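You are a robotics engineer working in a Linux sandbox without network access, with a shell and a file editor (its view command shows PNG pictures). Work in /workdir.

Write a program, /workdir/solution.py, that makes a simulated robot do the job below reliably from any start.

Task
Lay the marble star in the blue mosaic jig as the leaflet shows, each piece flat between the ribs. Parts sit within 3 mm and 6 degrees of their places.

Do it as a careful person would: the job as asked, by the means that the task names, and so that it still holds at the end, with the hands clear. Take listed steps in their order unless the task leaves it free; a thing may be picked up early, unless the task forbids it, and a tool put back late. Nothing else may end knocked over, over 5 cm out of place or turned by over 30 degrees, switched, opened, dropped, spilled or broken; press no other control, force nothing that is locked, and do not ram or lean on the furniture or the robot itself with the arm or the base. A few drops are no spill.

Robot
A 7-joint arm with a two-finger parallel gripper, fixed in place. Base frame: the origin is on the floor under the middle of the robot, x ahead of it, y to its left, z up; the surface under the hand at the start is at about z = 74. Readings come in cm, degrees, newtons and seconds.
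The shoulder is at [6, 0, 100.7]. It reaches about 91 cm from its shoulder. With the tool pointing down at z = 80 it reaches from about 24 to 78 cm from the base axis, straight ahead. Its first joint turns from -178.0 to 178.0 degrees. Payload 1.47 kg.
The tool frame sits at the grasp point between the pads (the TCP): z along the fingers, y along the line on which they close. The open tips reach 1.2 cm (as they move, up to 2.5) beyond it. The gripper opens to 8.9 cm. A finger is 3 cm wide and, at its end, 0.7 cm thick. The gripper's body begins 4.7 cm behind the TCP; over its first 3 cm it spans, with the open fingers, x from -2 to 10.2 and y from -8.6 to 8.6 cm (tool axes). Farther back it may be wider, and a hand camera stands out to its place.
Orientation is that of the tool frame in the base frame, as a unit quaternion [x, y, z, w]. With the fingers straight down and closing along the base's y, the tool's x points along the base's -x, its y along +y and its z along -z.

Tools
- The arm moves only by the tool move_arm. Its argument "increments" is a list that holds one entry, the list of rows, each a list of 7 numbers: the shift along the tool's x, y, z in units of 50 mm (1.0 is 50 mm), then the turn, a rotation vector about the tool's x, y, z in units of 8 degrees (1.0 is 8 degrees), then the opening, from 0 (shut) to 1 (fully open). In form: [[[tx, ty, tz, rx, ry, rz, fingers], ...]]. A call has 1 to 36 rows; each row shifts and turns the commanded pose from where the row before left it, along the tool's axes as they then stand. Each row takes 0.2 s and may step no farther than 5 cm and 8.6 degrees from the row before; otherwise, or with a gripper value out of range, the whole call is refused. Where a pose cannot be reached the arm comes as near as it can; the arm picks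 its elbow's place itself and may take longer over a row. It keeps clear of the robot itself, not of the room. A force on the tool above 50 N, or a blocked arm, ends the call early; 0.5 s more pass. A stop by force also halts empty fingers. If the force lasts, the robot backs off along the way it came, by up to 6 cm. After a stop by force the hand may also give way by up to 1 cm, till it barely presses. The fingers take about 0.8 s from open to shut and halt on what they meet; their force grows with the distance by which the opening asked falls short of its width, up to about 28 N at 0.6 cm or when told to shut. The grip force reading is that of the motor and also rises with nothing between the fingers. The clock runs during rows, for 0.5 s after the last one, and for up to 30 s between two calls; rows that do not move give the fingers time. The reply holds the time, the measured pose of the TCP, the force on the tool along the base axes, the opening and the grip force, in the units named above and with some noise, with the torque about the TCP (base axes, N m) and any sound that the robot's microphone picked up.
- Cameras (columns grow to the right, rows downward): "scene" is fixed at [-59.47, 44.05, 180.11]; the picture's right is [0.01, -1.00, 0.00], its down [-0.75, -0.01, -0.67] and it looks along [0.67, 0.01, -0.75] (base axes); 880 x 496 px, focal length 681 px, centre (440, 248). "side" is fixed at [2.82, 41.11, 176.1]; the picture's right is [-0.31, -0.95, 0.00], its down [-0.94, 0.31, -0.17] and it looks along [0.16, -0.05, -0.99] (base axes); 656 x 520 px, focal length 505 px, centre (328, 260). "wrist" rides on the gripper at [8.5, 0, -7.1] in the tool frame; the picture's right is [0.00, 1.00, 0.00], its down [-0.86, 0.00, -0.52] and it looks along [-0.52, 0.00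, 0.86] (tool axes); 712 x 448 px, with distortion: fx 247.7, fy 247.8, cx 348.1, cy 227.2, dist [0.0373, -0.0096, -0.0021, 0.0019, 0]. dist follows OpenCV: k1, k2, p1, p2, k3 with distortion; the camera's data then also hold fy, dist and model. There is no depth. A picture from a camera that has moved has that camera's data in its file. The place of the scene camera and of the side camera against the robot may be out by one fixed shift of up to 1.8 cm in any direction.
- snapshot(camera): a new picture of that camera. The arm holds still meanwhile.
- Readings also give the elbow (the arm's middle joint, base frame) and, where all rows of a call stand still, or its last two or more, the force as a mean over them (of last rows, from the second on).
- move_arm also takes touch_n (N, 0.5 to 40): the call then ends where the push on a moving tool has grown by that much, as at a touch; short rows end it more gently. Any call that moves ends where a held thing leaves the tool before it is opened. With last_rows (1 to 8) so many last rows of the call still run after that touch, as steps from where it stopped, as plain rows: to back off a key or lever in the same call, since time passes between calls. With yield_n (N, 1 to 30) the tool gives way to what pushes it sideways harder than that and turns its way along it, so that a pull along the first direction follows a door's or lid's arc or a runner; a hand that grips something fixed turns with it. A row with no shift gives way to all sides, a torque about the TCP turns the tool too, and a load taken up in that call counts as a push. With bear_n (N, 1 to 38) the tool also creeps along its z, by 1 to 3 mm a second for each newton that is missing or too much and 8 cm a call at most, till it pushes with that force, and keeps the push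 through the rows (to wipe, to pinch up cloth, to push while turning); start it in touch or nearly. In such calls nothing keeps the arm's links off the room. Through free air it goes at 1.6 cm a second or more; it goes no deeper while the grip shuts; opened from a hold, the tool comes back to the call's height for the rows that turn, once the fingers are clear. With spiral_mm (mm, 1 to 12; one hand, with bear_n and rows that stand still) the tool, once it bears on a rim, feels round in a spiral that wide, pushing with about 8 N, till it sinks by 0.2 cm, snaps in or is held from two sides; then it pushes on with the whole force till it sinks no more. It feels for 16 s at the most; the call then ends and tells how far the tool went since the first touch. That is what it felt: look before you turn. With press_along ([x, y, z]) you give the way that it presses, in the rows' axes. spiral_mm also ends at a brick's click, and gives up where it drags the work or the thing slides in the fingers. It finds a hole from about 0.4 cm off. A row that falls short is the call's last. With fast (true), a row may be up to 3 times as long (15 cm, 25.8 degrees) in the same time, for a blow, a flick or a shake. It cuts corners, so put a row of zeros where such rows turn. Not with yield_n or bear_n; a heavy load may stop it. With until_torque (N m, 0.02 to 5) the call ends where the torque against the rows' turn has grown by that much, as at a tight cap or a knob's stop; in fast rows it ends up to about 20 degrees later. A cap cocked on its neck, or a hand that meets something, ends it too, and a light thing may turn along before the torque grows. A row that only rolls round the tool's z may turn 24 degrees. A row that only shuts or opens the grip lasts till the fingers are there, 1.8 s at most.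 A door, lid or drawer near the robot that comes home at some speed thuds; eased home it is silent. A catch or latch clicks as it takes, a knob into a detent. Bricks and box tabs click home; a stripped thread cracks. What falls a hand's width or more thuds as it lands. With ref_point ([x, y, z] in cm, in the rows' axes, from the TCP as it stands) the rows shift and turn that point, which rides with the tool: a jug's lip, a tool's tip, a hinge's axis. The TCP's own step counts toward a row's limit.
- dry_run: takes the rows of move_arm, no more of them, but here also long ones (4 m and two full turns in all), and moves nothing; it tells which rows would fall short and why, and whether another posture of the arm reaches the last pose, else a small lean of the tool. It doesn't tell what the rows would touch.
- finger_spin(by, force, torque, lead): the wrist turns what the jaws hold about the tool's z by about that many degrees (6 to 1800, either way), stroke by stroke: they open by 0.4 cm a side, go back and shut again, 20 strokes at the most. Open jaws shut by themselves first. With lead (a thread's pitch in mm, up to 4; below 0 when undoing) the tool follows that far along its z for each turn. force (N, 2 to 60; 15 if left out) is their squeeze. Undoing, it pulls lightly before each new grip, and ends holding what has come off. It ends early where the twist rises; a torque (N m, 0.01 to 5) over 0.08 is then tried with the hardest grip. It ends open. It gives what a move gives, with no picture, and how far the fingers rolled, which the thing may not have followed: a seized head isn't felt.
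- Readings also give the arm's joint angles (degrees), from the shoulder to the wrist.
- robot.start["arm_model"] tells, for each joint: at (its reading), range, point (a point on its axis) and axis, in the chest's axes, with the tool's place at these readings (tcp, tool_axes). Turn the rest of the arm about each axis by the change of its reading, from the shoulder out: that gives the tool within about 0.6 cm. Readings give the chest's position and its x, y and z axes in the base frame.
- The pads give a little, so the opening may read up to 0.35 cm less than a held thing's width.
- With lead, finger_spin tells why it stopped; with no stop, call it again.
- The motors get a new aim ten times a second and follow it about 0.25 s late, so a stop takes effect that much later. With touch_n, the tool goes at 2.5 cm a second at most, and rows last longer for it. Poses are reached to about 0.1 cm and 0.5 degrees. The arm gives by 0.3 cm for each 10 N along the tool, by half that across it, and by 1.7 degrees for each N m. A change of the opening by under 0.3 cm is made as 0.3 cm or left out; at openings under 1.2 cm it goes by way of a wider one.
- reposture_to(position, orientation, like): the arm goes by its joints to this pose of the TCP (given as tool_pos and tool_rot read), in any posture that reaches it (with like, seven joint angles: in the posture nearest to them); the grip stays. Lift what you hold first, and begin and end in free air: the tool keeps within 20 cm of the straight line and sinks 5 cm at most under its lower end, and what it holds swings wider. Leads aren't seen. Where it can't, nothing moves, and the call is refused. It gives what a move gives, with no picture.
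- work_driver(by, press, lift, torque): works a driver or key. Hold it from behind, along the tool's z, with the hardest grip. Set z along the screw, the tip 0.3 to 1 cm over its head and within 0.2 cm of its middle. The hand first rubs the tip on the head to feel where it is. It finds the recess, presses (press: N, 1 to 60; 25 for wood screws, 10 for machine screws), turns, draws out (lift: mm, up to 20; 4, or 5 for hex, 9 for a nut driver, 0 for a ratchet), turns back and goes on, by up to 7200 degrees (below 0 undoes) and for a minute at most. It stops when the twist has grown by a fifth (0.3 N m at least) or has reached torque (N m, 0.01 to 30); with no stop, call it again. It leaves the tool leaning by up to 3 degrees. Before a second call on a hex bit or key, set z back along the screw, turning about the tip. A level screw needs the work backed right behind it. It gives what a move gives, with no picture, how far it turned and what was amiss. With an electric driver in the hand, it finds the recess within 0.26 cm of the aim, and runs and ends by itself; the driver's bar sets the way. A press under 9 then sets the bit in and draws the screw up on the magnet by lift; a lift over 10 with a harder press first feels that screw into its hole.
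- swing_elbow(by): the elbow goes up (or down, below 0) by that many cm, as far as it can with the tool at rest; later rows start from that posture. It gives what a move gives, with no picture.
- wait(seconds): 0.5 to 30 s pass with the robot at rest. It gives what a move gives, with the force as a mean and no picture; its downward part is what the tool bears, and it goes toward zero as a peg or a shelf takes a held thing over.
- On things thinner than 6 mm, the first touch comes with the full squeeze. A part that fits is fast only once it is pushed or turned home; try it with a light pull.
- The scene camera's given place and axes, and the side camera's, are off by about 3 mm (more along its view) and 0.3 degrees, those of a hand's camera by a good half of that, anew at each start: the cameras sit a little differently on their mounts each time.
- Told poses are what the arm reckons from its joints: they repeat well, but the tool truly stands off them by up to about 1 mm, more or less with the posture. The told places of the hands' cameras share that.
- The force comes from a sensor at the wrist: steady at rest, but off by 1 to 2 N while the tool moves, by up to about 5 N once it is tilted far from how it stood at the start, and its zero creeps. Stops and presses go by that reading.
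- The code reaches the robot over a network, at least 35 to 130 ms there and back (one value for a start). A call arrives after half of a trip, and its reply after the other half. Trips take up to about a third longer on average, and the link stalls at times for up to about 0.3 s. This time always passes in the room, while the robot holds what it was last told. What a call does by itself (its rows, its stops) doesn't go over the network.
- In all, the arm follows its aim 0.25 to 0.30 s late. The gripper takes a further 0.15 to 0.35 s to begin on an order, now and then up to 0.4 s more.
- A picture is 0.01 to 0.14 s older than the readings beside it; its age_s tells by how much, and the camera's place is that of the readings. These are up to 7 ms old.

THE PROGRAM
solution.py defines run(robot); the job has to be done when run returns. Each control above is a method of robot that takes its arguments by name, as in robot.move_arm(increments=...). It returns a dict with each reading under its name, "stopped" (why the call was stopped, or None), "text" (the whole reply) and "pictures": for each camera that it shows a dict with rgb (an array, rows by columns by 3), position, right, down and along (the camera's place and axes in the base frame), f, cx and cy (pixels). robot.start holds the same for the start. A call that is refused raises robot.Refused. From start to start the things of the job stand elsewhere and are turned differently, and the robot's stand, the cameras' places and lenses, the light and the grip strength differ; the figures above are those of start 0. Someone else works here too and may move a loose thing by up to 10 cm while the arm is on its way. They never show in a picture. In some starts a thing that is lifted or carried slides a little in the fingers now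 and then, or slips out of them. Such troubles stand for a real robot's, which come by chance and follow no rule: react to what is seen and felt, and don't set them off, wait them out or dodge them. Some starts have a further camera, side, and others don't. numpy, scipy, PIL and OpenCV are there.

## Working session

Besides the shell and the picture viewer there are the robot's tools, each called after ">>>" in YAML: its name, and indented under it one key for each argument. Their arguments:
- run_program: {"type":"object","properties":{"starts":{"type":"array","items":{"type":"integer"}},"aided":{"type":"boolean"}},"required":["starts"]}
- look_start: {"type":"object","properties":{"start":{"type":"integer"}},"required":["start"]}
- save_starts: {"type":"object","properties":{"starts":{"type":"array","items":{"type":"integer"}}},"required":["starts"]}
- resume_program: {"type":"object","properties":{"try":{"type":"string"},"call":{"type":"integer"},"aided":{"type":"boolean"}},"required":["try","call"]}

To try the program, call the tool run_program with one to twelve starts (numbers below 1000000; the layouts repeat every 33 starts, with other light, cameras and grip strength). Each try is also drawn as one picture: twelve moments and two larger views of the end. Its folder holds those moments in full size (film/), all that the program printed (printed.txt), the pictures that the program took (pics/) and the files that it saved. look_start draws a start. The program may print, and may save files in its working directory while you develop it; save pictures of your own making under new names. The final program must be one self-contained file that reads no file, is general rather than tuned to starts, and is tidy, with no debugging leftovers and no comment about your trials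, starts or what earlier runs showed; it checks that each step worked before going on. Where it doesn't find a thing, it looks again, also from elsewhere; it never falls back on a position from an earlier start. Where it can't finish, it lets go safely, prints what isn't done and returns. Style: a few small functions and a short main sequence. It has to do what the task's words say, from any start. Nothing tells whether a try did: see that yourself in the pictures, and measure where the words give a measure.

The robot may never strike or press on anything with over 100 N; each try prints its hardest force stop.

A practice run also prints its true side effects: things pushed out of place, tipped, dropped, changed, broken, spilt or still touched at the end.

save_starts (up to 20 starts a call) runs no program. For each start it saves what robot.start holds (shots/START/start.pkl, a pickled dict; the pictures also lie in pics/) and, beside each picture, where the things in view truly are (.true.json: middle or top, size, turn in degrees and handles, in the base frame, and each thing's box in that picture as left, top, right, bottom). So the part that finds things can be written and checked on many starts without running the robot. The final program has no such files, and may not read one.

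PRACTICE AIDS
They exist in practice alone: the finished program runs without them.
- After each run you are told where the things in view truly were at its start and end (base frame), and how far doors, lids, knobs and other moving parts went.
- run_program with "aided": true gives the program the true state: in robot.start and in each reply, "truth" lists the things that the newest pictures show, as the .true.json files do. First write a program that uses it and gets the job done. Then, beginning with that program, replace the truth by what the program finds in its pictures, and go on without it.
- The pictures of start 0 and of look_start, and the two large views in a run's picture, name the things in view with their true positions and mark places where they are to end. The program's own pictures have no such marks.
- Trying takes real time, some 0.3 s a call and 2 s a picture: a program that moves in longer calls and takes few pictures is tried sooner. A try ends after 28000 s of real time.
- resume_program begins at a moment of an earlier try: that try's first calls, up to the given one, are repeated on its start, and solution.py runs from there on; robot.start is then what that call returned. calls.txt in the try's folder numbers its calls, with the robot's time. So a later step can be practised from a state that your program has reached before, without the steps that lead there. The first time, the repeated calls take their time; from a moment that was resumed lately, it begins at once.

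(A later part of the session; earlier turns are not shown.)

>>> run_program:
  starts: [2000,2003,2006,2009,2012,2015,2018,2021,2024,2027,2030,2035]

```text
start 2000: the program ran to its end; ended at 568 s after 317 calls; force stops 0; side effects: none; picture: runs/031_start2000/film.png
truly, at the start (base frame, cm): green marble diamond middle [15.0, 48.7, 74.9], turned 56.0 degrees; red marble diamond middle [21.6, 57.6, 74.9], turned 49.0 degrees; green marble diamond middle [42.3, 35.8, 74.9], turned 42.0 degrees; red marble diamond middle [31.3, 64.4, 74.9], turned 22.0 degrees; green marble diamond middle [54.7, 44.6, 74.9], turned 69.0 degrees; red marble diamond middle [33.4, 27.1, 74.9], turned 41.0 degrees; green marble diamond middle [25.0, 35.4, 74.9], turned -6.0 degrees; red marble diamond middle [17.8, 41.3, 74.9], turned -150.0 degrees; white marble triangle middle [10.1, 58.5, 74.9], turned -162.0 degrees; white marble triangle middle [37.4, 21.6, 74.9], turned 149.0 degrees; white marble triangle middle [24.6, 73.4, 74.9], turned 8.0 degrees; white marble triangle middle [55.5, 30.9, 74.9], turned -171.0 degrees; black marble square middle [7.0, 51.5, 74.9], turned -44.0 degrees; black marble square middle [47.4, 24.0, 74.9], turned -128.0 degrees; black marble square middle [17.9, 67.4, 74.9], turned -47.0 degrees; black marble square middle [63.2, 38.0, 74.9], turned -150.0 degrees
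truly, at the end (base frame, cm): green marble diamond middle [31.4, 51.4, 75.7], turned -23.0 degrees; red marble diamond middle [40.6, 51.4, 75.7], turned 23.0 degrees; green marble diamond middle [38.0, 54.0, 75.7], turned 67.0 degrees; red marble diamond middle [31.5, 47.5, 75.7], turned 23.0 degrees; green marble diamond middle [34.1, 44.8, 75.7], turned 68.0 degrees; red marble diamond middle [34.1, 54.0, 75.7], turned 113.0 degrees; green marble diamond middle [40.6, 47.6, 75.7], turned -22.0 degrees; red marble diamond middle [37.9, 44.8, 75.7], turned 113.0 degrees; white marble triangle middle [30.8, 54.6, 75.7], turned 135.0 degrees; white marble triangle middle [41.3, 44.3, 75.7], turned -45.0 degrees; white marble triangle middle [41.2, 54.7, 75.7], turned 45.0 degrees; white marble triangle middle [30.9, 44.3, 75.7], turned -135.0 degrees; black marble square middle [36.1, 58.6, 75.7], turned -45.0 degrees; black marble square middle [45.3, 49.4, 75.7], turned -135.0 degrees; black marble square middle [26.8, 49.4, 75.7], turned -45.0 degrees; black marble square middle [35.9, 40.2, 75.7], turned -135.0 degrees
The grip on a white triangle failed; looking again.
A black square sits on a rib; pushing it in.
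The star is laid.

start 2003: the program ran to its end; ended at 582 s after 318 calls; force stops 0; side effects: none; picture: runs/031_start2003/film.png
truly, at the start (base frame, cm): green marble diamond middle [43.2, 24.7, 74.9], turned -26.0 degrees; red marble diamond middle [54.7, 25.5, 74.9], turned 24.0 degrees; green marble diamond middle [79.7, -20.7, 74.9], turned -100.0 degrees; red marble diamond middle [79.7, 36.2, 74.9], turned 164.0 degrees; green marble diamond middle [72.2, -7.1, 74.9], turned -38.0 degrees; red marble diamond middle [43.5, -5.6, 74.9], turned -178.0 degrees; green marble diamond middle [43.4, 3.4, 74.9], turned 148.0 degrees; red marble diamond middle [44.3, 16.5, 74.9], turned 13.0 degrees; white marble triangle middle [50.4, 35.1, 74.9], turned 168.0 degrees; white marble triangle middle [35.8, -15.3, 74.9], turned -38.0 degrees; white marble triangle middle [63.9, 35.4, 74.9], turned -14.0 degrees; white marble triangle middle [58.9, -13.3, 74.9], turned -4.0 degrees; black marble square middle [66.9, 25.7, 74.9], turned -111.0 degrees; black marble square middle [52.1, -16.1, 74.9], turned -77.0 degrees; black marble square middle [43.2, 33.0, 74.9], turned 168.0 degrees; black marble square middle [44.5, -13.8, 74.9], turned -95.0 degrees
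truly, at the end (base frame, cm): green marble diamond middle [58.5, 14.0, 75.7], turned -67.0 degrees; red marble diamond middle [65.0, 7.6, 75.7], turned -22.0 degrees; green marble diamond middle [55.9, 7.6, 75.7], turned 23.0 degrees; red marble diamond middle [58.5, 5.0, 75.7], turned 68.0 degrees; green marble diamond middle [65.0, 11.3, 75.7], turned 22.0 degrees; red marble diamond middle [62.3, 14.1, 75.7], turned -112.0 degrees; green marble diamond middle [62.3, 4.9, 75.7], turned 113.0 degrees; red marble diamond middle [55.8, 11.3, 75.7], turned -22.0 degrees; white marble triangle middle [53.0, 9.5, 75.7], turned -180.0 degrees; white marble triangle middle [60.3, 16.9, 75.7], turned 90.0 degrees; white marble triangle middle [60.4, 2.1, 75.7], turned -90.0 degrees; white marble triangle middle [67.8, 9.4, 75.7], turned 0.0 degrees; black marble square middle [53.8, 16.0, 75.7], turned -90.0 degrees; black marble square middle [67.0, 3.0, 75.7], turned -90.0 degrees; black marble square middle [66.9, 16.0, 75.7], turned -180.0 degrees; black marble square middle [53.9, 3.0, 75.7], turned -89.0 degrees
A red diamond slipped out of the fingers; looking for it.
The star is laid.

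start 2006: the program ran to its end; ended at 575 s after 328 calls; force stops 0; side effects: none; picture: runs/031_start2006/film.png
truly, at the start (base frame, cm): green marble diamond middle [36.6, 28.4, 74.9], turned 114.0 degrees; red marble diamond middle [46.7, 25.5, 74.9], turned -83.0 degrees; green marble diamond middle [44.1, -7.9, 74.9], turned -13.0 degrees; red marble diamond middle [65.4, 25.6, 74.9], turned 24.0 degrees; green marble diamond middle [65.9, -6.6, 74.9], turned 155.0 degrees; red marble diamond middle [33.9, -6.9, 74.9], turned -80.0 degrees; green marble diamond middle [40.7, 3.2, 74.9], turned 16.0 degrees; red marble diamond middle [36.3, 16.7, 74.9], turned -63.0 degrees; white marble triangle middle [54.1, 27.4, 74.9], turned -142.0 degrees; white marble triangle middle [44.7, -15.7, 74.9], turned -88.0 degrees; white marble triangle middle [73.7, 7.2, 74.9], turned -178.0 degrees; white marble triangle middle [53.6, -17.1, 74.9], turned -110.0 degrees; black marble square middle [34.9, 38.3, 74.9], turned -168.0 degrees; black marble square middle [56.3, -5.2, 74.9], turned -95.0 degrees; black marble square middle [64.1, 34.3, 74.9], turned -85.0 degrees; black marble square middle [75.2, -17.0, 74.9], turned 125.0 degrees
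truly, at the end (base frame, cm): green marble diamond middle [53.5, 14.1, 75.7], turned 112.0 degrees; red marble diamond middle [57.2, 14.1, 75.7], turned -113.0 degrees; green marble diamond middle [50.7, 7.6, 75.7], turned 22.0 degrees; red marble diamond middle [59.9, 7.6, 75.7], turned -22.0 degrees; green marble diamond middle [57.4, 4.9, 75.7], turned 113.0 degrees; red marble diamond middle [50.8, 11.4, 75.7], turned -22.0 degrees; green marble diamond middle [59.8, 11.4, 75.7], turned 23.0 degrees; red marble diamond middle [53.5, 4.9, 75.7], turned -112.0 degrees; white marble triangle middle [48.0, 9.5, 75.7], turned -179.0 degrees; white marble triangle middle [55.5, 16.9, 75.7], turned 90.0 degrees; white marble triangle middle [55.4, 2.1, 75.7], turned -90.0 degrees; white marble triangle middle [62.8, 9.6, 75.7], turned -1.0 degrees; black marble square middle [49.0, 3.0, 75.7], turned -180.0 degrees; black marble square middle [62.0, 2.9, 75.7], turned -90.0 degrees; black marble square middle [48.8, 16.1, 75.7], turned -90.0 degrees; black marble square middle [61.9, 16.0, 75.7], turned -179.0 degrees
A green diamond slipped out of the fingers; looking for it.
A red diamond slipped out of the fingers; looking for it.
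A red diamond sits on a rib; pushing it in.
The star is laid.

start 2009: the program ran to its end; ended at 560 s after 309 calls; force stops 0; side effects: none; picture: runs/031_start2009/film.png
truly, at the start (base frame, cm): green marble diamond middle [19.1, 39.4, 74.9], turned 40.0 degrees; red marble diamond middle [27.5, 51.0, 74.9], turned 66.0 degrees; green marble diamond middle [44.8, 26.2, 74.9], turned -110.0 degrees; red marble diamond middle [40.9, 57.6, 74.9], turned -161.0 degrees; green marble diamond middle [58.3, 40.9, 74.9], turned -80.0 degrees; red marble diamond middle [37.2, 15.4, 74.9], turned 46.0 degrees; green marble diamond middle [31.9, 22.8, 74.9], turned 118.0 degrees; red marble diamond middle [21.9, 29.7, 74.9], turned -65.0 degrees; white marble triangle middle [10.9, 48.5, 74.9], turned -150.0 degrees; white marble triangle middle [42.5, 7.2, 74.9], turned -27.0 degrees; white marble triangle middle [32.4, 63.9, 74.9], turned 172.0 degrees; white marble triangle middle [58.2, 26.0, 74.9], turned -21.0 degrees; black marble square middle [7.6, 39.5, 74.9], turned -65.0 degrees; black marble square middle [49.4, 13.9, 74.9], turned -137.0 degrees; black marble square middle [22.8, 56.7, 74.9], turned -46.0 degrees; black marble square middle [68.8, 38.0, 74.9], turned 39.0 degrees
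truly, at the end (base frame, cm): green marble diamond middle [44.2, 36.9, 75.7], turned -23.0 degrees; red marble diamond middle [44.2, 40.7, 75.7], turned 23.0 degrees; green marble diamond middle [41.5, 43.4, 75.7], turned -112.0 degrees; red marble diamond middle [35.0, 37.0, 75.7], turned -157.0 degrees; green marble diamond middle [37.5, 34.0, 75.7], turned -112.0 degrees; red marble diamond middle [41.4, 34.2, 75.7], turned 113.0 degrees; green marble diamond middle [34.9, 40.7, 75.7], turned 157.0 degrees; red marble diamond middle [37.7, 43.4, 75.7], turned -68.0 degrees; white marble triangle middle [34.2, 33.6, 75.7], turned -135.0 degrees; white marble triangle middle [44.8, 44.0, 75.7], turned 45.0 degrees; white marble triangle middle [34.2, 44.0, 75.7], turned 135.0 degrees; white marble triangle middle [44.7, 33.5, 75.7], turned -45.0 degrees; black marble square middle [39.5, 48.0, 75.7], turned -134.0 degrees; black marble square middle [39.5, 29.6, 75.7], turned -135.0 degrees; black marble square middle [30.4, 38.8, 75.7], turned -45.0 degrees; black marble square middle [48.8, 38.8, 75.7], turned 44.0 degrees
The star is laid.

start 2012: the program ran to its end; ended at 590 s after 342 calls; force stops 0; side effects: none; picture: runs/031_start2012/film.png
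truly, at the start (base frame, cm): green marble diamond middle [32.9, 19.5, 74.9], turned 1.0 degrees; red marble diamond middle [46.6, 17.9, 74.9], turned -43.0 degrees; green marble diamond middle [45.4, -9.8, 74.9], turned -5.0 degrees; red marble diamond middle [64.3, 16.4, 74.9], turned -73.0 degrees; green marble diamond middle [65.7, -1.3, 74.9], turned -90.0 degrees; red marble diamond middle [33.6, -9.9, 74.9], turned -9.0 degrees; green marble diamond middle [32.4, -0.7, 74.9], turned -60.0 degrees; red marble diamond middle [32.2, 10.1, 74.9], turned -111.0 degrees; white marble triangle middle [50.0, 25.7, 74.9], turned 89.0 degrees; white marble triangle middle [32.4, -19.1, 74.9], turned -137.0 degrees; white marble triangle middle [59.6, 26.8, 74.9], turned 36.0 degrees; white marble triangle middle [55.2, -20.5, 74.9], turned -137.0 degrees; black marble square middle [31.6, 26.5, 74.9], turned 90.0 degrees; black marble square middle [43.0, -17.9, 74.9], turned -95.0 degrees; black marble square middle [49.1, 32.4, 74.9], turned -164.0 degrees; black marble square middle [55.3, -11.3, 74.9], turned -171.0 degrees
truly, at the end (base frame, cm): green marble diamond middle [45.8, 2.6, 75.7], turned 23.0 degrees; red marble diamond middle [45.8, 6.3, 75.7], turned -22.0 degrees; green marble diamond middle [55.0, 6.4, 75.7], turned 23.0 degrees; red marble diamond middle [48.4, -0.1, 75.7], turned -112.0 degrees; green marble diamond middle [48.4, 9.2, 75.7], turned -67.0 degrees; red marble diamond middle [55.1, 2.5, 75.7], turned -23.0 degrees; green marble diamond middle [52.3, -0.1, 75.7], turned -67.0 degrees; red marble diamond middle [52.3, 9.1, 75.7], turned -113.0 degrees; white marble triangle middle [50.3, 11.9, 75.7], turned 90.0 degrees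; white marble triangle middle [43.1, 4.5, 75.7], turned -179.0 degrees; white marble triangle middle [57.7, 4.4, 75.7], turned 0.0 degrees; white marble triangle middle [50.5, -2.8, 75.7], turned -90.0 degrees; black marble square middle [43.9, 11.1, 75.7], turned 90.0 degrees; black marble square middle [56.9, -2.1, 75.7], turned -90.0 degrees; black marble square middle [56.9, 11.0, 75.7], turned -180.0 degrees; black marble square middle [44.0, -2.0, 75.7], turned 180.0 degrees
A red diamond slipped out of the fingers; looking for it.
A red diamond sits on a rib; pushing it in.
A white triangle slipped out of the fingers; looking for it.
A black square sits on a rib; pushing it in.
The star is laid.

start 2015: the program ran to its end; ended at 568 s after 306 calls; force stops 0; side effects: none; picture: runs/031_start2015/film.png
truly, at the start (base frame, cm): green marble diamond middle [11.3, 44.8, 74.9], turned -64.0 degrees; red marble diamond middle [23.0, 50.8, 74.9], turned 76.0 degrees; green marble diamond middle [47.0, 32.1, 74.9], turned 41.0 degrees; red marble diamond middle [35.4, 66.1, 74.9], turned 43.0 degrees; green marble diamond middle [59.3, 41.9, 74.9], turned 103.0 degrees; red marble diamond middle [39.5, 28.0, 74.9], turned 133.0 degrees; green marble diamond middle [29.3, 28.3, 74.9], turned -65.0 degrees; red marble diamond middle [22.2, 39.2, 74.9], turned 134.0 degrees; white marble triangle middle [12.1, 58.2, 74.9], turned -63.0 degrees; white marble triangle middle [45.4, 16.4, 74.9], turned 153.0 degrees; white marble triangle middle [30.6, 72.2, 74.9], turned -39.0 degrees; white marble triangle middle [52.9, 37.7, 74.9], turned 49.0 degrees; black marble square middle [5.5, 52.3, 74.9], turned 38.0 degrees; black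 marble square middle [52.7, 23.7, 74.9], turned -93.0 degrees; black marble square middle [21.0, 60.9, 74.9], turned -122.0 degrees; black marble square middle [66.0, 35.6, 74.9], turned -34.0 degrees
truly, at the end (base frame, cm): green marble diamond middle [37.6, 41.3, 75.7], turned -113.0 degrees; red marble diamond middle [37.7, 50.5, 75.7], turned 113.0 degrees; green marble diamond middle [41.5, 50.4, 75.7], turned 67.0 degrees; red marble diamond middle [44.1, 47.8, 75.7], turned 22.0 degrees; green marble diamond middle [34.9, 47.8, 75.7], turned 158.0 degrees; red marble diamond middle [41.4, 41.3, 75.7], turned 112.0 degrees; green marble diamond middle [44.2, 43.9, 75.7], turned -22.0 degrees; red marble diamond middle [35.0, 43.9, 75.7], turned -157.0 degrees; white marble triangle middle [34.4, 51.2, 75.7], turned 135.0 degrees; white marble triangle middle [34.3, 40.6, 75.7], turned -135.0 degrees; white marble triangle middle [44.8, 40.7, 75.7], turned -45.0 degrees; white marble triangle middle [44.8, 51.1, 75.7], turned 45.0 degrees; black marble square middle [39.6, 36.7, 75.7], turned -45.0 degrees; black marble square middle [39.5, 55.1, 75.7], turned -44.0 degrees; black marble square middle [30.2, 45.9, 75.7], turned -135.0 degrees; black marble square middle [48.8, 45.9, 75.7], turned -44.0 degrees
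The star is laid.

start 2018: the program ran to its end; ended at 618 s after 340 calls; force stops 0; side effects: none; picture: runs/031_start2018/film.png
truly, at the start (base frame, cm): green marble diamond middle [10.6, 45.6, 74.9], turned 49.0 degrees; red marble diamond middle [19.3, 55.0, 74.9], turned 45.0 degrees; green marble diamond middle [41.5, 32.9, 74.9], turned -138.0 degrees; red marble diamond middle [26.5, 65.9, 74.9], turned -109.0 degrees; green marble diamond middle [53.3, 48.1, 74.9], turned -45.0 degrees; red marble diamond middle [32.8, 26.4, 74.9], turned 46.0 degrees; green marble diamond middle [23.4, 29.5, 74.9], turned -15.0 degrees; red marble diamond middle [14.2, 37.0, 74.9], turned -72.0 degrees; white marble triangle middle [6.7, 60.4, 74.9], turned -137.0 degrees; white marble triangle middle [34.9, 14.8, 74.9], turned -142.0 degrees; white marble triangle middle [22.3, 74.1, 74.9], turned -1.0 degrees; white marble triangle middle [48.4, 29.0, 74.9], turned -5.0 degrees; black marble square middle [3.1, 48.6, 74.9], turned 18.0 degrees; black marble square middle [43.0, 21.0, 74.9], turned 140.0 degrees; black marble square middle [15.9, 62.0, 74.9], turned -42.0 degrees; black marble square middle [55.8, 36.2, 74.9], turned 53.0 degrees
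truly, at the end (base frame, cm): green marble diamond middle [30.6, 41.3, 75.7], turned 67.0 degrees; red marble diamond middle [37.1, 47.8, 75.7], turned 22.0 degrees; green marble diamond middle [34.4, 50.7, 75.7], turned -113.0 degrees; red marble diamond middle [34.3, 41.3, 75.7], turned -68.0 degrees; green marble diamond middle [27.9, 47.8, 75.7], turned -22.0 degrees; red marble diamond middle [27.8, 43.9, 75.7], turned 22.0 degrees; green marble diamond middle [37.1, 44.0, 75.7], turned -23.0 degrees; red marble diamond middle [30.6, 50.4, 75.7], turned -68.0 degrees; white marble triangle middle [27.2, 40.7, 75.7], turned -136.0 degrees; white marble triangle middle [27.2, 51.0, 75.7], turned 135.0 degrees; white marble triangle middle [37.7, 40.7, 75.7], turned -44.0 degrees; white marble triangle middle [37.7, 51.1, 75.7], turned 46.0 degrees; black marble square middle [32.5, 55.2, 75.7], turned -44.0 degrees; black marble square middle [32.4, 36.6, 75.7], turned 135.0 degrees; black marble square middle [23.3, 45.9, 75.7], turned -45.0 degrees; black marble square middle [41.6, 45.9, 75.7], turned 45.0 degrees
A green diamond sits on a rib; pushing it in.
The grip on a green diamond failed; looking again.
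A red diamond slipped out of the fingers; looking for it.
The star is laid.

start 2021: the program ran to its end; ended at 566 s after 309 calls; force stops 0; side effects: none; picture: runs/031_start2021/film.png
truly, at the start (base frame, cm): green marble diamond middle [11.1, 39.2, 74.9], turned 63.0 degrees; red marble diamond middle [23.2, 50.3, 74.9], turned 56.0 degrees; green marble diamond middle [42.3, 23.2, 74.9], turned 17.0 degrees; red marble diamond middle [43.8, 56.6, 74.9], turned 164.0 degrees; green marble diamond middle [59.1, 28.8, 74.9], turned -135.0 degrees; red marble diamond middle [33.4, 14.5, 74.9], turned -98.0 degrees; green marble diamond middle [30.8, 26.4, 74.9], turned -50.0 degrees; red marble diamond middle [19.4, 31.9, 74.9], turned -75.0 degrees; white marble triangle middle [11.2, 58.0, 74.9], turned -56.0 degrees; white marble triangle middle [41.7, 10.1, 74.9], turned -87.0 degrees; white marble triangle middle [30.7, 64.2, 74.9], turned 140.0 degrees; white marble triangle middle [71.1, 39.3, 74.9], turned 25.0 degrees; black marble square middle [6.7, 46.9, 74.9], turned -99.0 degrees; black marble square middle [24.4, 22.8, 74.9], turned -118.0 degrees; black marble square middle [20.4, 57.4, 74.9], turned 140.0 degrees; black marble square middle [57.0, 37.4, 74.9], turned -126.0 degrees
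truly, at the end (base frame, cm): green marble diamond middle [34.1, 37.8, 75.7], turned 68.0 degrees; red marble diamond middle [40.5, 44.3, 75.7], turned 23.0 degrees; green marble diamond middle [38.0, 47.0, 75.7], turned 68.0 degrees; red marble diamond middle [31.3, 40.5, 75.7], turned -157.0 degrees; green marble diamond middle [40.6, 40.5, 75.7], turned 157.0 degrees; red marble diamond middle [37.9, 37.8, 75.7], turned -67.0 degrees; green marble diamond middle [31.4, 44.3, 75.7], turned -22.0 degrees; red marble diamond middle [34.1, 46.9, 75.7], turned -67.0 degrees; white marble triangle middle [41.3, 37.1, 75.7], turned -45.0 degrees; white marble triangle middle [30.8, 37.1, 75.7], turned -136.0 degrees; white marble triangle middle [30.8, 47.7, 75.7], turned 135.0 degrees; white marble triangle middle [41.2, 47.6, 75.7], turned 45.0 degrees; black marble square middle [36.0, 51.6, 75.7], turned -135.0 degrees; black marble square middle [36.0, 33.1, 75.7], turned -136.0 degrees; black marble square middle [26.8, 42.3, 75.7], turned 135.0 degrees; black marble square middle [45.2, 42.4, 75.7], turned -134.0 degrees
A red diamond sits on a rib; pushing it in.
The star is laid.

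start 2024: the program ran to its end; ended at 535 s after 293 calls; force stops 0; side effects: none; picture: runs/031_start2024/film.png
truly, at the start (base frame, cm): green marble diamond middle [40.2, 29.2, 74.9], turned -5.0 degrees; red marble diamond middle [50.9, 29.5, 74.9], turned 3.0 degrees; green marble diamond middle [55.8, -1.9, 74.9], turned 54.0 degrees; red marble diamond middle [70.0, 26.2, 74.9], turned -77.0 degrees; green marble diamond middle [67.2, 0.4, 74.9], turned 125.0 degrees; red marble diamond middle [45.5, 0.8, 74.9], turned -5.0 degrees; green marble diamond middle [37.4, 9.3, 74.9], turned -60.0 degrees; red marble diamond middle [38.5, 21.2, 74.9], turned -28.0 degrees; white marble triangle middle [45.8, 39.3, 74.9], turned -105.0 degrees; white marble triangle middle [35.5, -7.1, 74.9], turned 88.0 degrees; white marble triangle middle [75.6, 40.0, 74.9], turned -139.0 degrees; white marble triangle middle [53.5, -11.9, 74.9], turned -15.0 degrees; black marble square middle [37.1, 42.5, 74.9], turned 5.0 degrees; black marble square middle [45.7, -10.3, 74.9], turned -96.0 degrees; black marble square middle [60.0, 33.8, 74.9], turned 102.0 degrees; black marble square middle [67.8, -10.0, 74.9], turned -157.0 degrees
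truly, at the end (base frame, cm): green marble diamond middle [60.0, 16.4, 75.7], turned 22.0 degrees; red marble diamond middle [60.0, 12.6, 75.7], turned -23.0 degrees; green marble diamond middle [53.5, 19.1, 75.7], turned 112.0 degrees; red marble diamond middle [57.4, 19.1, 75.7], turned -113.0 degrees; green marble diamond middle [57.3, 9.9, 75.7], turned 112.0 degrees; red marble diamond middle [50.8, 16.5, 75.7], turned -23.0 degrees; green marble diamond middle [50.7, 12.5, 75.7], turned -158.0 degrees; red marble diamond middle [53.5, 9.9, 75.7], turned -112.0 degrees; white marble triangle middle [48.0, 14.5, 75.7], turned -180.0 degrees; white marble triangle middle [55.4, 21.9, 75.7], turned 90.0 degrees; white marble triangle middle [55.4, 7.1, 75.7], turned -90.0 degrees; white marble triangle middle [62.7, 14.5, 75.7], turned 0.0 degrees; black marble square middle [48.8, 21.1, 75.7], turned 0.0 degrees; black marble square middle [61.9, 8.0, 75.7], turned -89.0 degrees; black marble square middle [61.9, 21.0, 75.7], turned 90.0 degrees; black marble square middle [48.9, 8.0, 75.7], turned -180.0 degrees
The star is laid.

start 2027: the program ran to its end; ended at 595 s after 328 calls; force stops 0; side effects: none; picture: runs/031_start2027/film.png
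truly, at the start (base frame, cm): green marble diamond middle [38.7, 35.4, 74.9], turned -9.0 degrees; red marble diamond middle [65.2, 46.4, 74.9], turned -179.0 degrees; green marble diamond middle [48.1, 5.8, 74.9], turned -35.0 degrees; red marble diamond middle [69.3, 15.7, 74.9], turned 87.0 degrees; green marble diamond middle [59.5, 3.4, 74.9], turned 2.0 degrees; red marble diamond middle [56.8, 35.2, 74.9], turned 165.0 degrees; green marble diamond middle [37.4, 14.3, 74.9], turned -60.0 degrees; red marble diamond middle [41.9, 26.6, 74.9], turned -68.0 degrees; white marble triangle middle [47.0, 39.0, 74.9], turned 4.0 degrees; white marble triangle middle [36.2, 2.3, 74.9], turned -83.0 degrees; white marble triangle middle [67.5, 36.1, 74.9], turned -178.0 degrees; white marble triangle middle [60.3, -3.2, 74.9], turned -64.0 degrees; black marble square middle [35.6, 43.0, 74.9], turned 87.0 degrees; black marble square middle [42.7, -5.0, 74.9], turned -101.0 degrees; black marble square middle [55.1, 43.8, 74.9], turned -159.0 degrees; black marble square middle [73.8, -6.1, 74.9], turned 165.0 degrees
truly, at the end (base frame, cm): green marble diamond middle [50.7, 17.6, 75.7], turned 23.0 degrees; red marble diamond middle [60.0, 17.6, 75.7], turned 157.0 degrees; green marble diamond middle [57.3, 14.8, 75.7], turned -68.0 degrees; red marble diamond middle [53.5, 15.0, 75.7], turned 67.0 degrees; green marble diamond middle [60.0, 21.4, 75.7], turned 22.0 degrees; red marble diamond middle [50.8, 21.4, 75.7], turned 157.0 degrees; green marble diamond middle [53.5, 24.1, 75.7], turned -68.0 degrees; red marble diamond middle [57.4, 24.1, 75.7], turned -113.0 degrees; white marble triangle middle [62.8, 19.5, 75.7], turned 0.0 degrees; white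 marble triangle middle [55.5, 26.9, 75.7], turned 91.0 degrees; white marble triangle middle [48.1, 19.5, 75.7], turned -179.0 degrees; white marble triangle middle [55.4, 12.1, 75.7], turned -90.0 degrees; black marble square middle [48.9, 26.0, 75.7], turned 90.0 degrees; black marble square middle [61.9, 13.0, 75.7], turned -90.0 degrees; black marble square middle [48.9, 12.9, 75.7], turned 180.0 degrees; black marble square middle [61.9, 26.1, 75.7], turned -180.0 degrees
A green diamond slipped out of the fingers; looking for it.
A black square slipped out of the fingers; looking for it.
The star is laid.

start 2030: the program ran to its end; ended at 558 s after 305 calls; force stops 0; side effects: none; picture: runs/031_start2030/film.png
truly, at the start (base frame, cm): green marble diamond middle [39.0, 29.7, 74.9], turned 0.0 degrees; red marble diamond middle [51.4, 31.1, 74.9], turned 2.0 degrees; green marble diamond middle [57.7, -0.2, 74.9], turned 95.0 degrees; red marble diamond middle [64.8, 31.5, 74.9], turned -2.0 degrees; green marble diamond middle [66.1, -3.2, 74.9], turned -103.0 degrees; red marble diamond middle [37.0, -1.1, 74.9], turned 163.0 degrees; green marble diamond middle [35.2, 10.2, 74.9], turned 123.0 degrees; red marble diamond middle [37.3, 22.3, 74.9], turned -32.0 degrees; white marble triangle middle [46.4, 38.9, 74.9], turned -107.0 degrees; white marble triangle middle [37.6, -12.8, 74.9], turned -108.0 degrees; white marble triangle middle [65.5, 41.3, 74.9], turned 8.0 degrees; white marble triangle middle [56.5, -11.5, 74.9], turned -7.0 degrees; black marble square middle [35.1, 37.4, 74.9], turned -108.0 degrees; black marble square middle [47.1, -5.2, 74.9], turned -113.0 degrees; black marble square middle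 [56.2, 37.6, 74.9], turned 91.0 degrees; black marble square middle [74.3, -11.4, 74.9], turned 85.0 degrees
truly, at the end (base frame, cm): green marble diamond middle [50.7, 12.6, 75.7], turned 22.0 degrees; red marble diamond middle [60.0, 12.5, 75.7], turned -23.0 degrees; green marble diamond middle [53.6, 19.1, 75.7], turned 112.0 degrees; red marble diamond middle [50.8, 16.4, 75.7], turned -23.0 degrees; green marble diamond middle [57.4, 9.8, 75.7], turned -68.0 degrees; red marble diamond middle [57.3, 19.0, 75.7], turned -112.0 degrees; green marble diamond middle [60.0, 16.4, 75.7], turned -158.0 degrees; red marble diamond middle [53.5, 9.9, 75.7], turned -113.0 degrees; white marble triangle middle [48.0, 14.5, 75.7], turned 180.0 degrees; white marble triangle middle [55.4, 21.9, 75.7], turned 90.0 degrees; white marble triangle middle [55.4, 7.1, 75.7], turned -90.0 degrees; white marble triangle middle [62.7, 14.5, 75.7], turned 0.0 degrees; black marble square middle [48.9, 7.9, 75.7], turned -180.0 degrees; black marble square middle [61.9, 21.0, 75.7], turned -90.0 degrees; black marble square middle [61.9, 8.1, 75.7], turned 0.0 degrees; black marble square middle [48.8, 21.0, 75.7], turned 90.0 degrees
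The grip on a black square failed; looking again.
The star is laid.

start 2035: the program ran to its end; ended at 634 s after 348 calls; force stops 0; side effects: none; picture: runs/031_start2035/film.png
truly, at the start (base frame, cm): green marble diamond middle [16.9, 44.8, 74.9], turned 37.0 degrees; red marble diamond middle [30.6, 57.8, 74.9], turned 59.0 degrees; green marble diamond middle [48.0, 34.1, 74.9], turned 43.0 degrees; red marble diamond middle [40.3, 65.5, 74.9], turned -80.0 degrees; green marble diamond middle [61.3, 46.2, 74.9], turned -33.0 degrees; red marble diamond middle [40.2, 24.0, 74.9], turned 47.0 degrees; green marble diamond middle [32.1, 26.7, 74.9], turned -126.0 degrees; red marble diamond middle [24.0, 38.7, 74.9], turned -82.0 degrees; white marble triangle middle [16.0, 55.6, 74.9], turned 116.0 degrees; white marble triangle middle [44.8, 14.8, 74.9], turned -8.0 degrees; white marble triangle middle [25.3, 72.5, 74.9], turned -113.0 degrees; white marble triangle middle [57.6, 38.6, 74.9], turned -38.0 degrees; black marble square middle [8.4, 48.3, 74.9], turned -45.0 degrees; black marble square middle [50.6, 24.1, 74.9], turned -52.0 degrees; black marble square middle [20.3, 63.3, 74.9], turned 139.0 degrees; black marble square middle [72.4, 49.5, 74.9], turned 22.0 degrees
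truly, at the end (base frame, cm): green marble diamond middle [34.9, 47.8, 75.7], turned -23.0 degrees; red marble diamond middle [44.3, 47.8, 75.7], turned 22.0 degrees; green marble diamond middle [41.4, 50.5, 75.7], turned 67.0 degrees; red marble diamond middle [35.0, 44.0, 75.7], turned -158.0 degrees; green marble diamond middle [44.2, 44.0, 75.7], turned -23.0 degrees; red marble diamond middle [41.5, 41.3, 75.7], turned 113.0 degrees; green marble diamond middle [37.6, 41.3, 75.7], turned -113.0 degrees; red marble diamond middle [37.7, 50.5, 75.7], turned -67.0 degrees; white marble triangle middle [34.4, 51.2, 75.7], turned 135.0 degrees; white marble triangle middle [44.8, 51.2, 75.7], turned 45.0 degrees; white marble triangle middle [34.2, 40.7, 75.7], turned -135.0 degrees; white marble triangle middle [44.9, 40.7, 75.7], turned -45.0 degrees; black marble square middle [39.5, 55.1, 75.7], turned -46.0 degrees; black marble square middle [48.8, 45.9, 75.7], turned -43.0 degrees; black marble square middle [30.3, 45.9, 75.7], turned 136.0 degrees; black marble square middle [39.6, 36.7, 75.7], turned 44.0 degrees
The grip on a green diamond failed; looking again.
The star is laid.
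```

```bash
cd /workdir && cmp solution.py final_v3.py && echo same; wc -l solution.py; ls; cat meas.py; ls -d runs/* 2>/dev/null | tail -20
```

```text
same
1442 solution.py
base.py
build.sh
ck.pkl
ck.py
conv.py
dv.py
e1.py
e2.py
e3.py
e4.py
e5.py
e6.py
e7.py
e8.py
ed.py
fallen.py
final.sh
final_v1.py
final_v2.py
final_v3.py
grid.py
jf.py
jf2.py
jf3.py
jf4.pkl
jf4.py
jf5.py
jf6.pkl
jf6.py
jiggeo.py
meas.py
mkexp.py
mkres.py
mont.py
pics
rect.py
rep.py
rep2.py
runs
sheet.py
shots
solution.py
src
src_v1
src_v2
start0
t_94.py
t_b.py
t_bev.py
t_close.py
t_close2.py
t_col.py
t_d.py
t_det.py
t_det2.py
t_dr.py
t_e.py
t_f.py
t_fa.py
t_fb.py
t_fc.py
t_fl.py
t_g.py
t_h.py
t_i.py
t_j.py
t_k.py
t_lay.py
t_leaf.py
t_mc.py
t_mc2.py
t_p.py
t_p2.py
t_p3.py
t_pb.py
t_s.py
t_sh.py
t_tr.py
t_x.py
tt.py
util.py
v
import numpy as np
from scipy.optimize import least_squares
from solution import RINGS, frame, unit, wrap, yaw_of
END = {
1000:"53.6 24.1 112;50.9 21.4 -22;50.8 17.6 22;60.2 17.5 -22;59.9 21.4 23;57.4 24.3 67;57.4 14.9 112;53.4 14.9 67;55.3 12.1 -90;48.0 19.6 -180;62.8 19.5 0;55.4 26.8 90;48.8 13.0 180;48.8 26.1 -1;62.0 12.9 90;61.9 26.0 90",
1001:"60.1 16.4 22;59.9 12.6 -23;53.6 19.1 113;57.2 19.1 -112;57.3 10.0 113;50.9 16.4 -22;50.8 12.6 -157;53.5 9.9 -113;48.1 14.5 -180;55.4 21.9 90;55.3 7.1 -90;62.8 14.4 0;48.9 21.1 0;62.0 8.0 -90;61.9 21.0 89;49.0 8.0 180",
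1002:"55.0 21.4 -158;45.9 21.4 -22;52.3 14.8 -67;48.5 14.9 -113;45.8 17.5 22;54.9 17.6 158;48.5 24.1 -67;52.4 24.1 -112;57.8 19.5 0;43.0 19.6 180;50.3 12.1 -90;50.4 26.9 90;57.0 26.1 180;43.8 13.0 0;56.9 13.0 90;43.8 26.0 180",
1003:"48.6 9.1 -68;55.0 2.5 -23;55.0 6.4 -158;45.8 6.4 158;52.3 -0.1 113;48.5 -0.2 -113;45.8 2.7 -157;52.4 9.1 -112;50.4 -2.8 -90;50.5 11.9 90;57.8 4.4 1;43.1 4.5 -179;57.0 -2.0 -90;44.0 -2.0 -90;43.9 11.1 -90;56.9 11.1 0",
1004:"50.8 17.7 22;60.0 17.6 158;57.3 14.9 -68;53.4 14.9 67;59.9 21.4 22;50.8 21.5 158;53.5 24.1 -67;57.3 24.1 -112;62.8 19.4 0;55.6 26.9 90;48.0 19.5 -180;55.4 12.1 -90;48.8 26.1 90;61.9 13.1 -90;61.9 25.9 180;48.8 13.0 90",
1005:"60.0 16.4 23;60.0 12.5 158;57.2 9.9 -68;53.6 9.9 -113;53.5 19.1 -68;50.8 16.3 -23;50.9 12.6 23;57.4 19.1 -113;48.0 14.6 -180;62.8 14.5 0;55.5 7.1 -91;55.3 21.9 90;48.8 8.0 90;61.9 21.0 -91;48.8 21.0 90;61.9 7.9 0",
1006:"53.6 24.1 -67;60.1 17.6 -23;59.9 21.3 23;57.4 24.2 67;50.8 17.6 -158;53.5 14.9 -113;57.3 14.9 -67;50.8 21.5 158;62.8 19.6 0;55.4 12.2 -89;48.1 19.5 180;55.5 26.9 90;61.9 25.9 -90;48.9 26.1 -1;61.9 12.9 91;48.9 13.0 -179",
1007:"50.9 12.6 22;60.0 12.5 -23;53.6 19.0 112;50.7 16.5 -23;59.9 16.4 23;57.3 19.1 -113;57.3 9.9 112;53.5 9.9 -113;48.1 14.5 -180;55.3 21.9 90;55.4 7.1 -90;62.7 14.4 1;62.0 8.0 180;62.0 21.0 -90;48.9 21.1 90;48.8 7.9 90",
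1008:"47.7 40.5 158;38.5 40.5 22;41.2 37.8 67;47.8 44.2 23;38.4 44.3 -22;45.1 37.8 112;45.0 47.0 67;41.2 46.9 -67;48.3 47.6 46;37.9 47.7 135;48.3 37.1 -44;37.8 37.1 -135;33.9 42.4 44;43.1 33.2 -45;52.3 42.3 -136;43.1 51.6 135",
1009:"48.5 9.1 112;55.0 2.5 -23;45.9 2.6 22;48.4 -0.2 -112;52.3 -0.2 -67;52.2 9.0 -112;55.1 6.5 -158;45.7 6.4 -23;50.5 11.9 90;43.0 4.5 180;50.5 -2.8 -90;57.8 4.5 -1;56.9 11.0 90;43.8 11.1 0;43.9 -2.0 0;56.9 -2.0 -90",
1010:"31.4 51.4 -22;40.6 51.4 22;37.9 54.0 67;31.4 47.5 23;34.1 44.8 67;34.1 54.1 112;40.6 47.5 -23;38.0 44.8 113;30.9 54.8 135;41.2 44.3 -45;41.2 54.7 45;30.7 44.2 -135;36.0 58.7 -45;45.1 49.4 -135;26.8 49.4 -45;36.0 40.2 -135",
}
COL=["green","red"]*4+["white"]*4+["black"]*4; PER={"green":180,"red":180,"white":360,"black":90}
def errs(x,P):
    jig=frame([x[0],x[1],0],x[2]); out=[]; used=set()
    for c,p in zip(COL,P):
        _,d,w,y=next(r for r in RINGS if r[0]==c)
        cells=[jig@frame(yaw=q)@frame(d*unit(w),y) for q in (0,90,180,270)]
        k=int(np.argmin([np.hypot(*(m[:2,3]-p[:2])) for m in cells])); m=cells[k]; used.add((c,k))
        out.append([*(p[:2]-m[:2,3]),wrap(p[2]-yaw_of(m),PER[c])])
    return np.array(out),len(used)
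for s,t in END.items():
    P=np.array([[float(v) for v in r.split()] for r in t.split(';')])
    x=least_squares(lambda x:errs(x,P)[0][:,:2].ravel(),[*P[:,:2].mean(0),wrap(P[8,2],90)]).x
    e,n=errs(x,P)
    print(s,'cells',n,'centre',x.round(2),'worst mm %.1f'%(10*np.hypot(e[:,0],e[:,1]).max()),'worst deg %.1f'%abs(e[:,2]).max())
runs/028_start1029
runs/028_start1030
runs/028_start1031
runs/028_start1032
runs/028_start1048
runs/029_start1030
runs/030_start1015
runs/030_start1030
runs/031_start2000
runs/031_start2003
runs/031_start2006
runs/031_start2009
runs/031_start2012
runs/031_start2015
runs/031_start2018
runs/031_start2021
runs/031_start2024
runs/031_start2027
runs/031_start2030
runs/031_start2035
```

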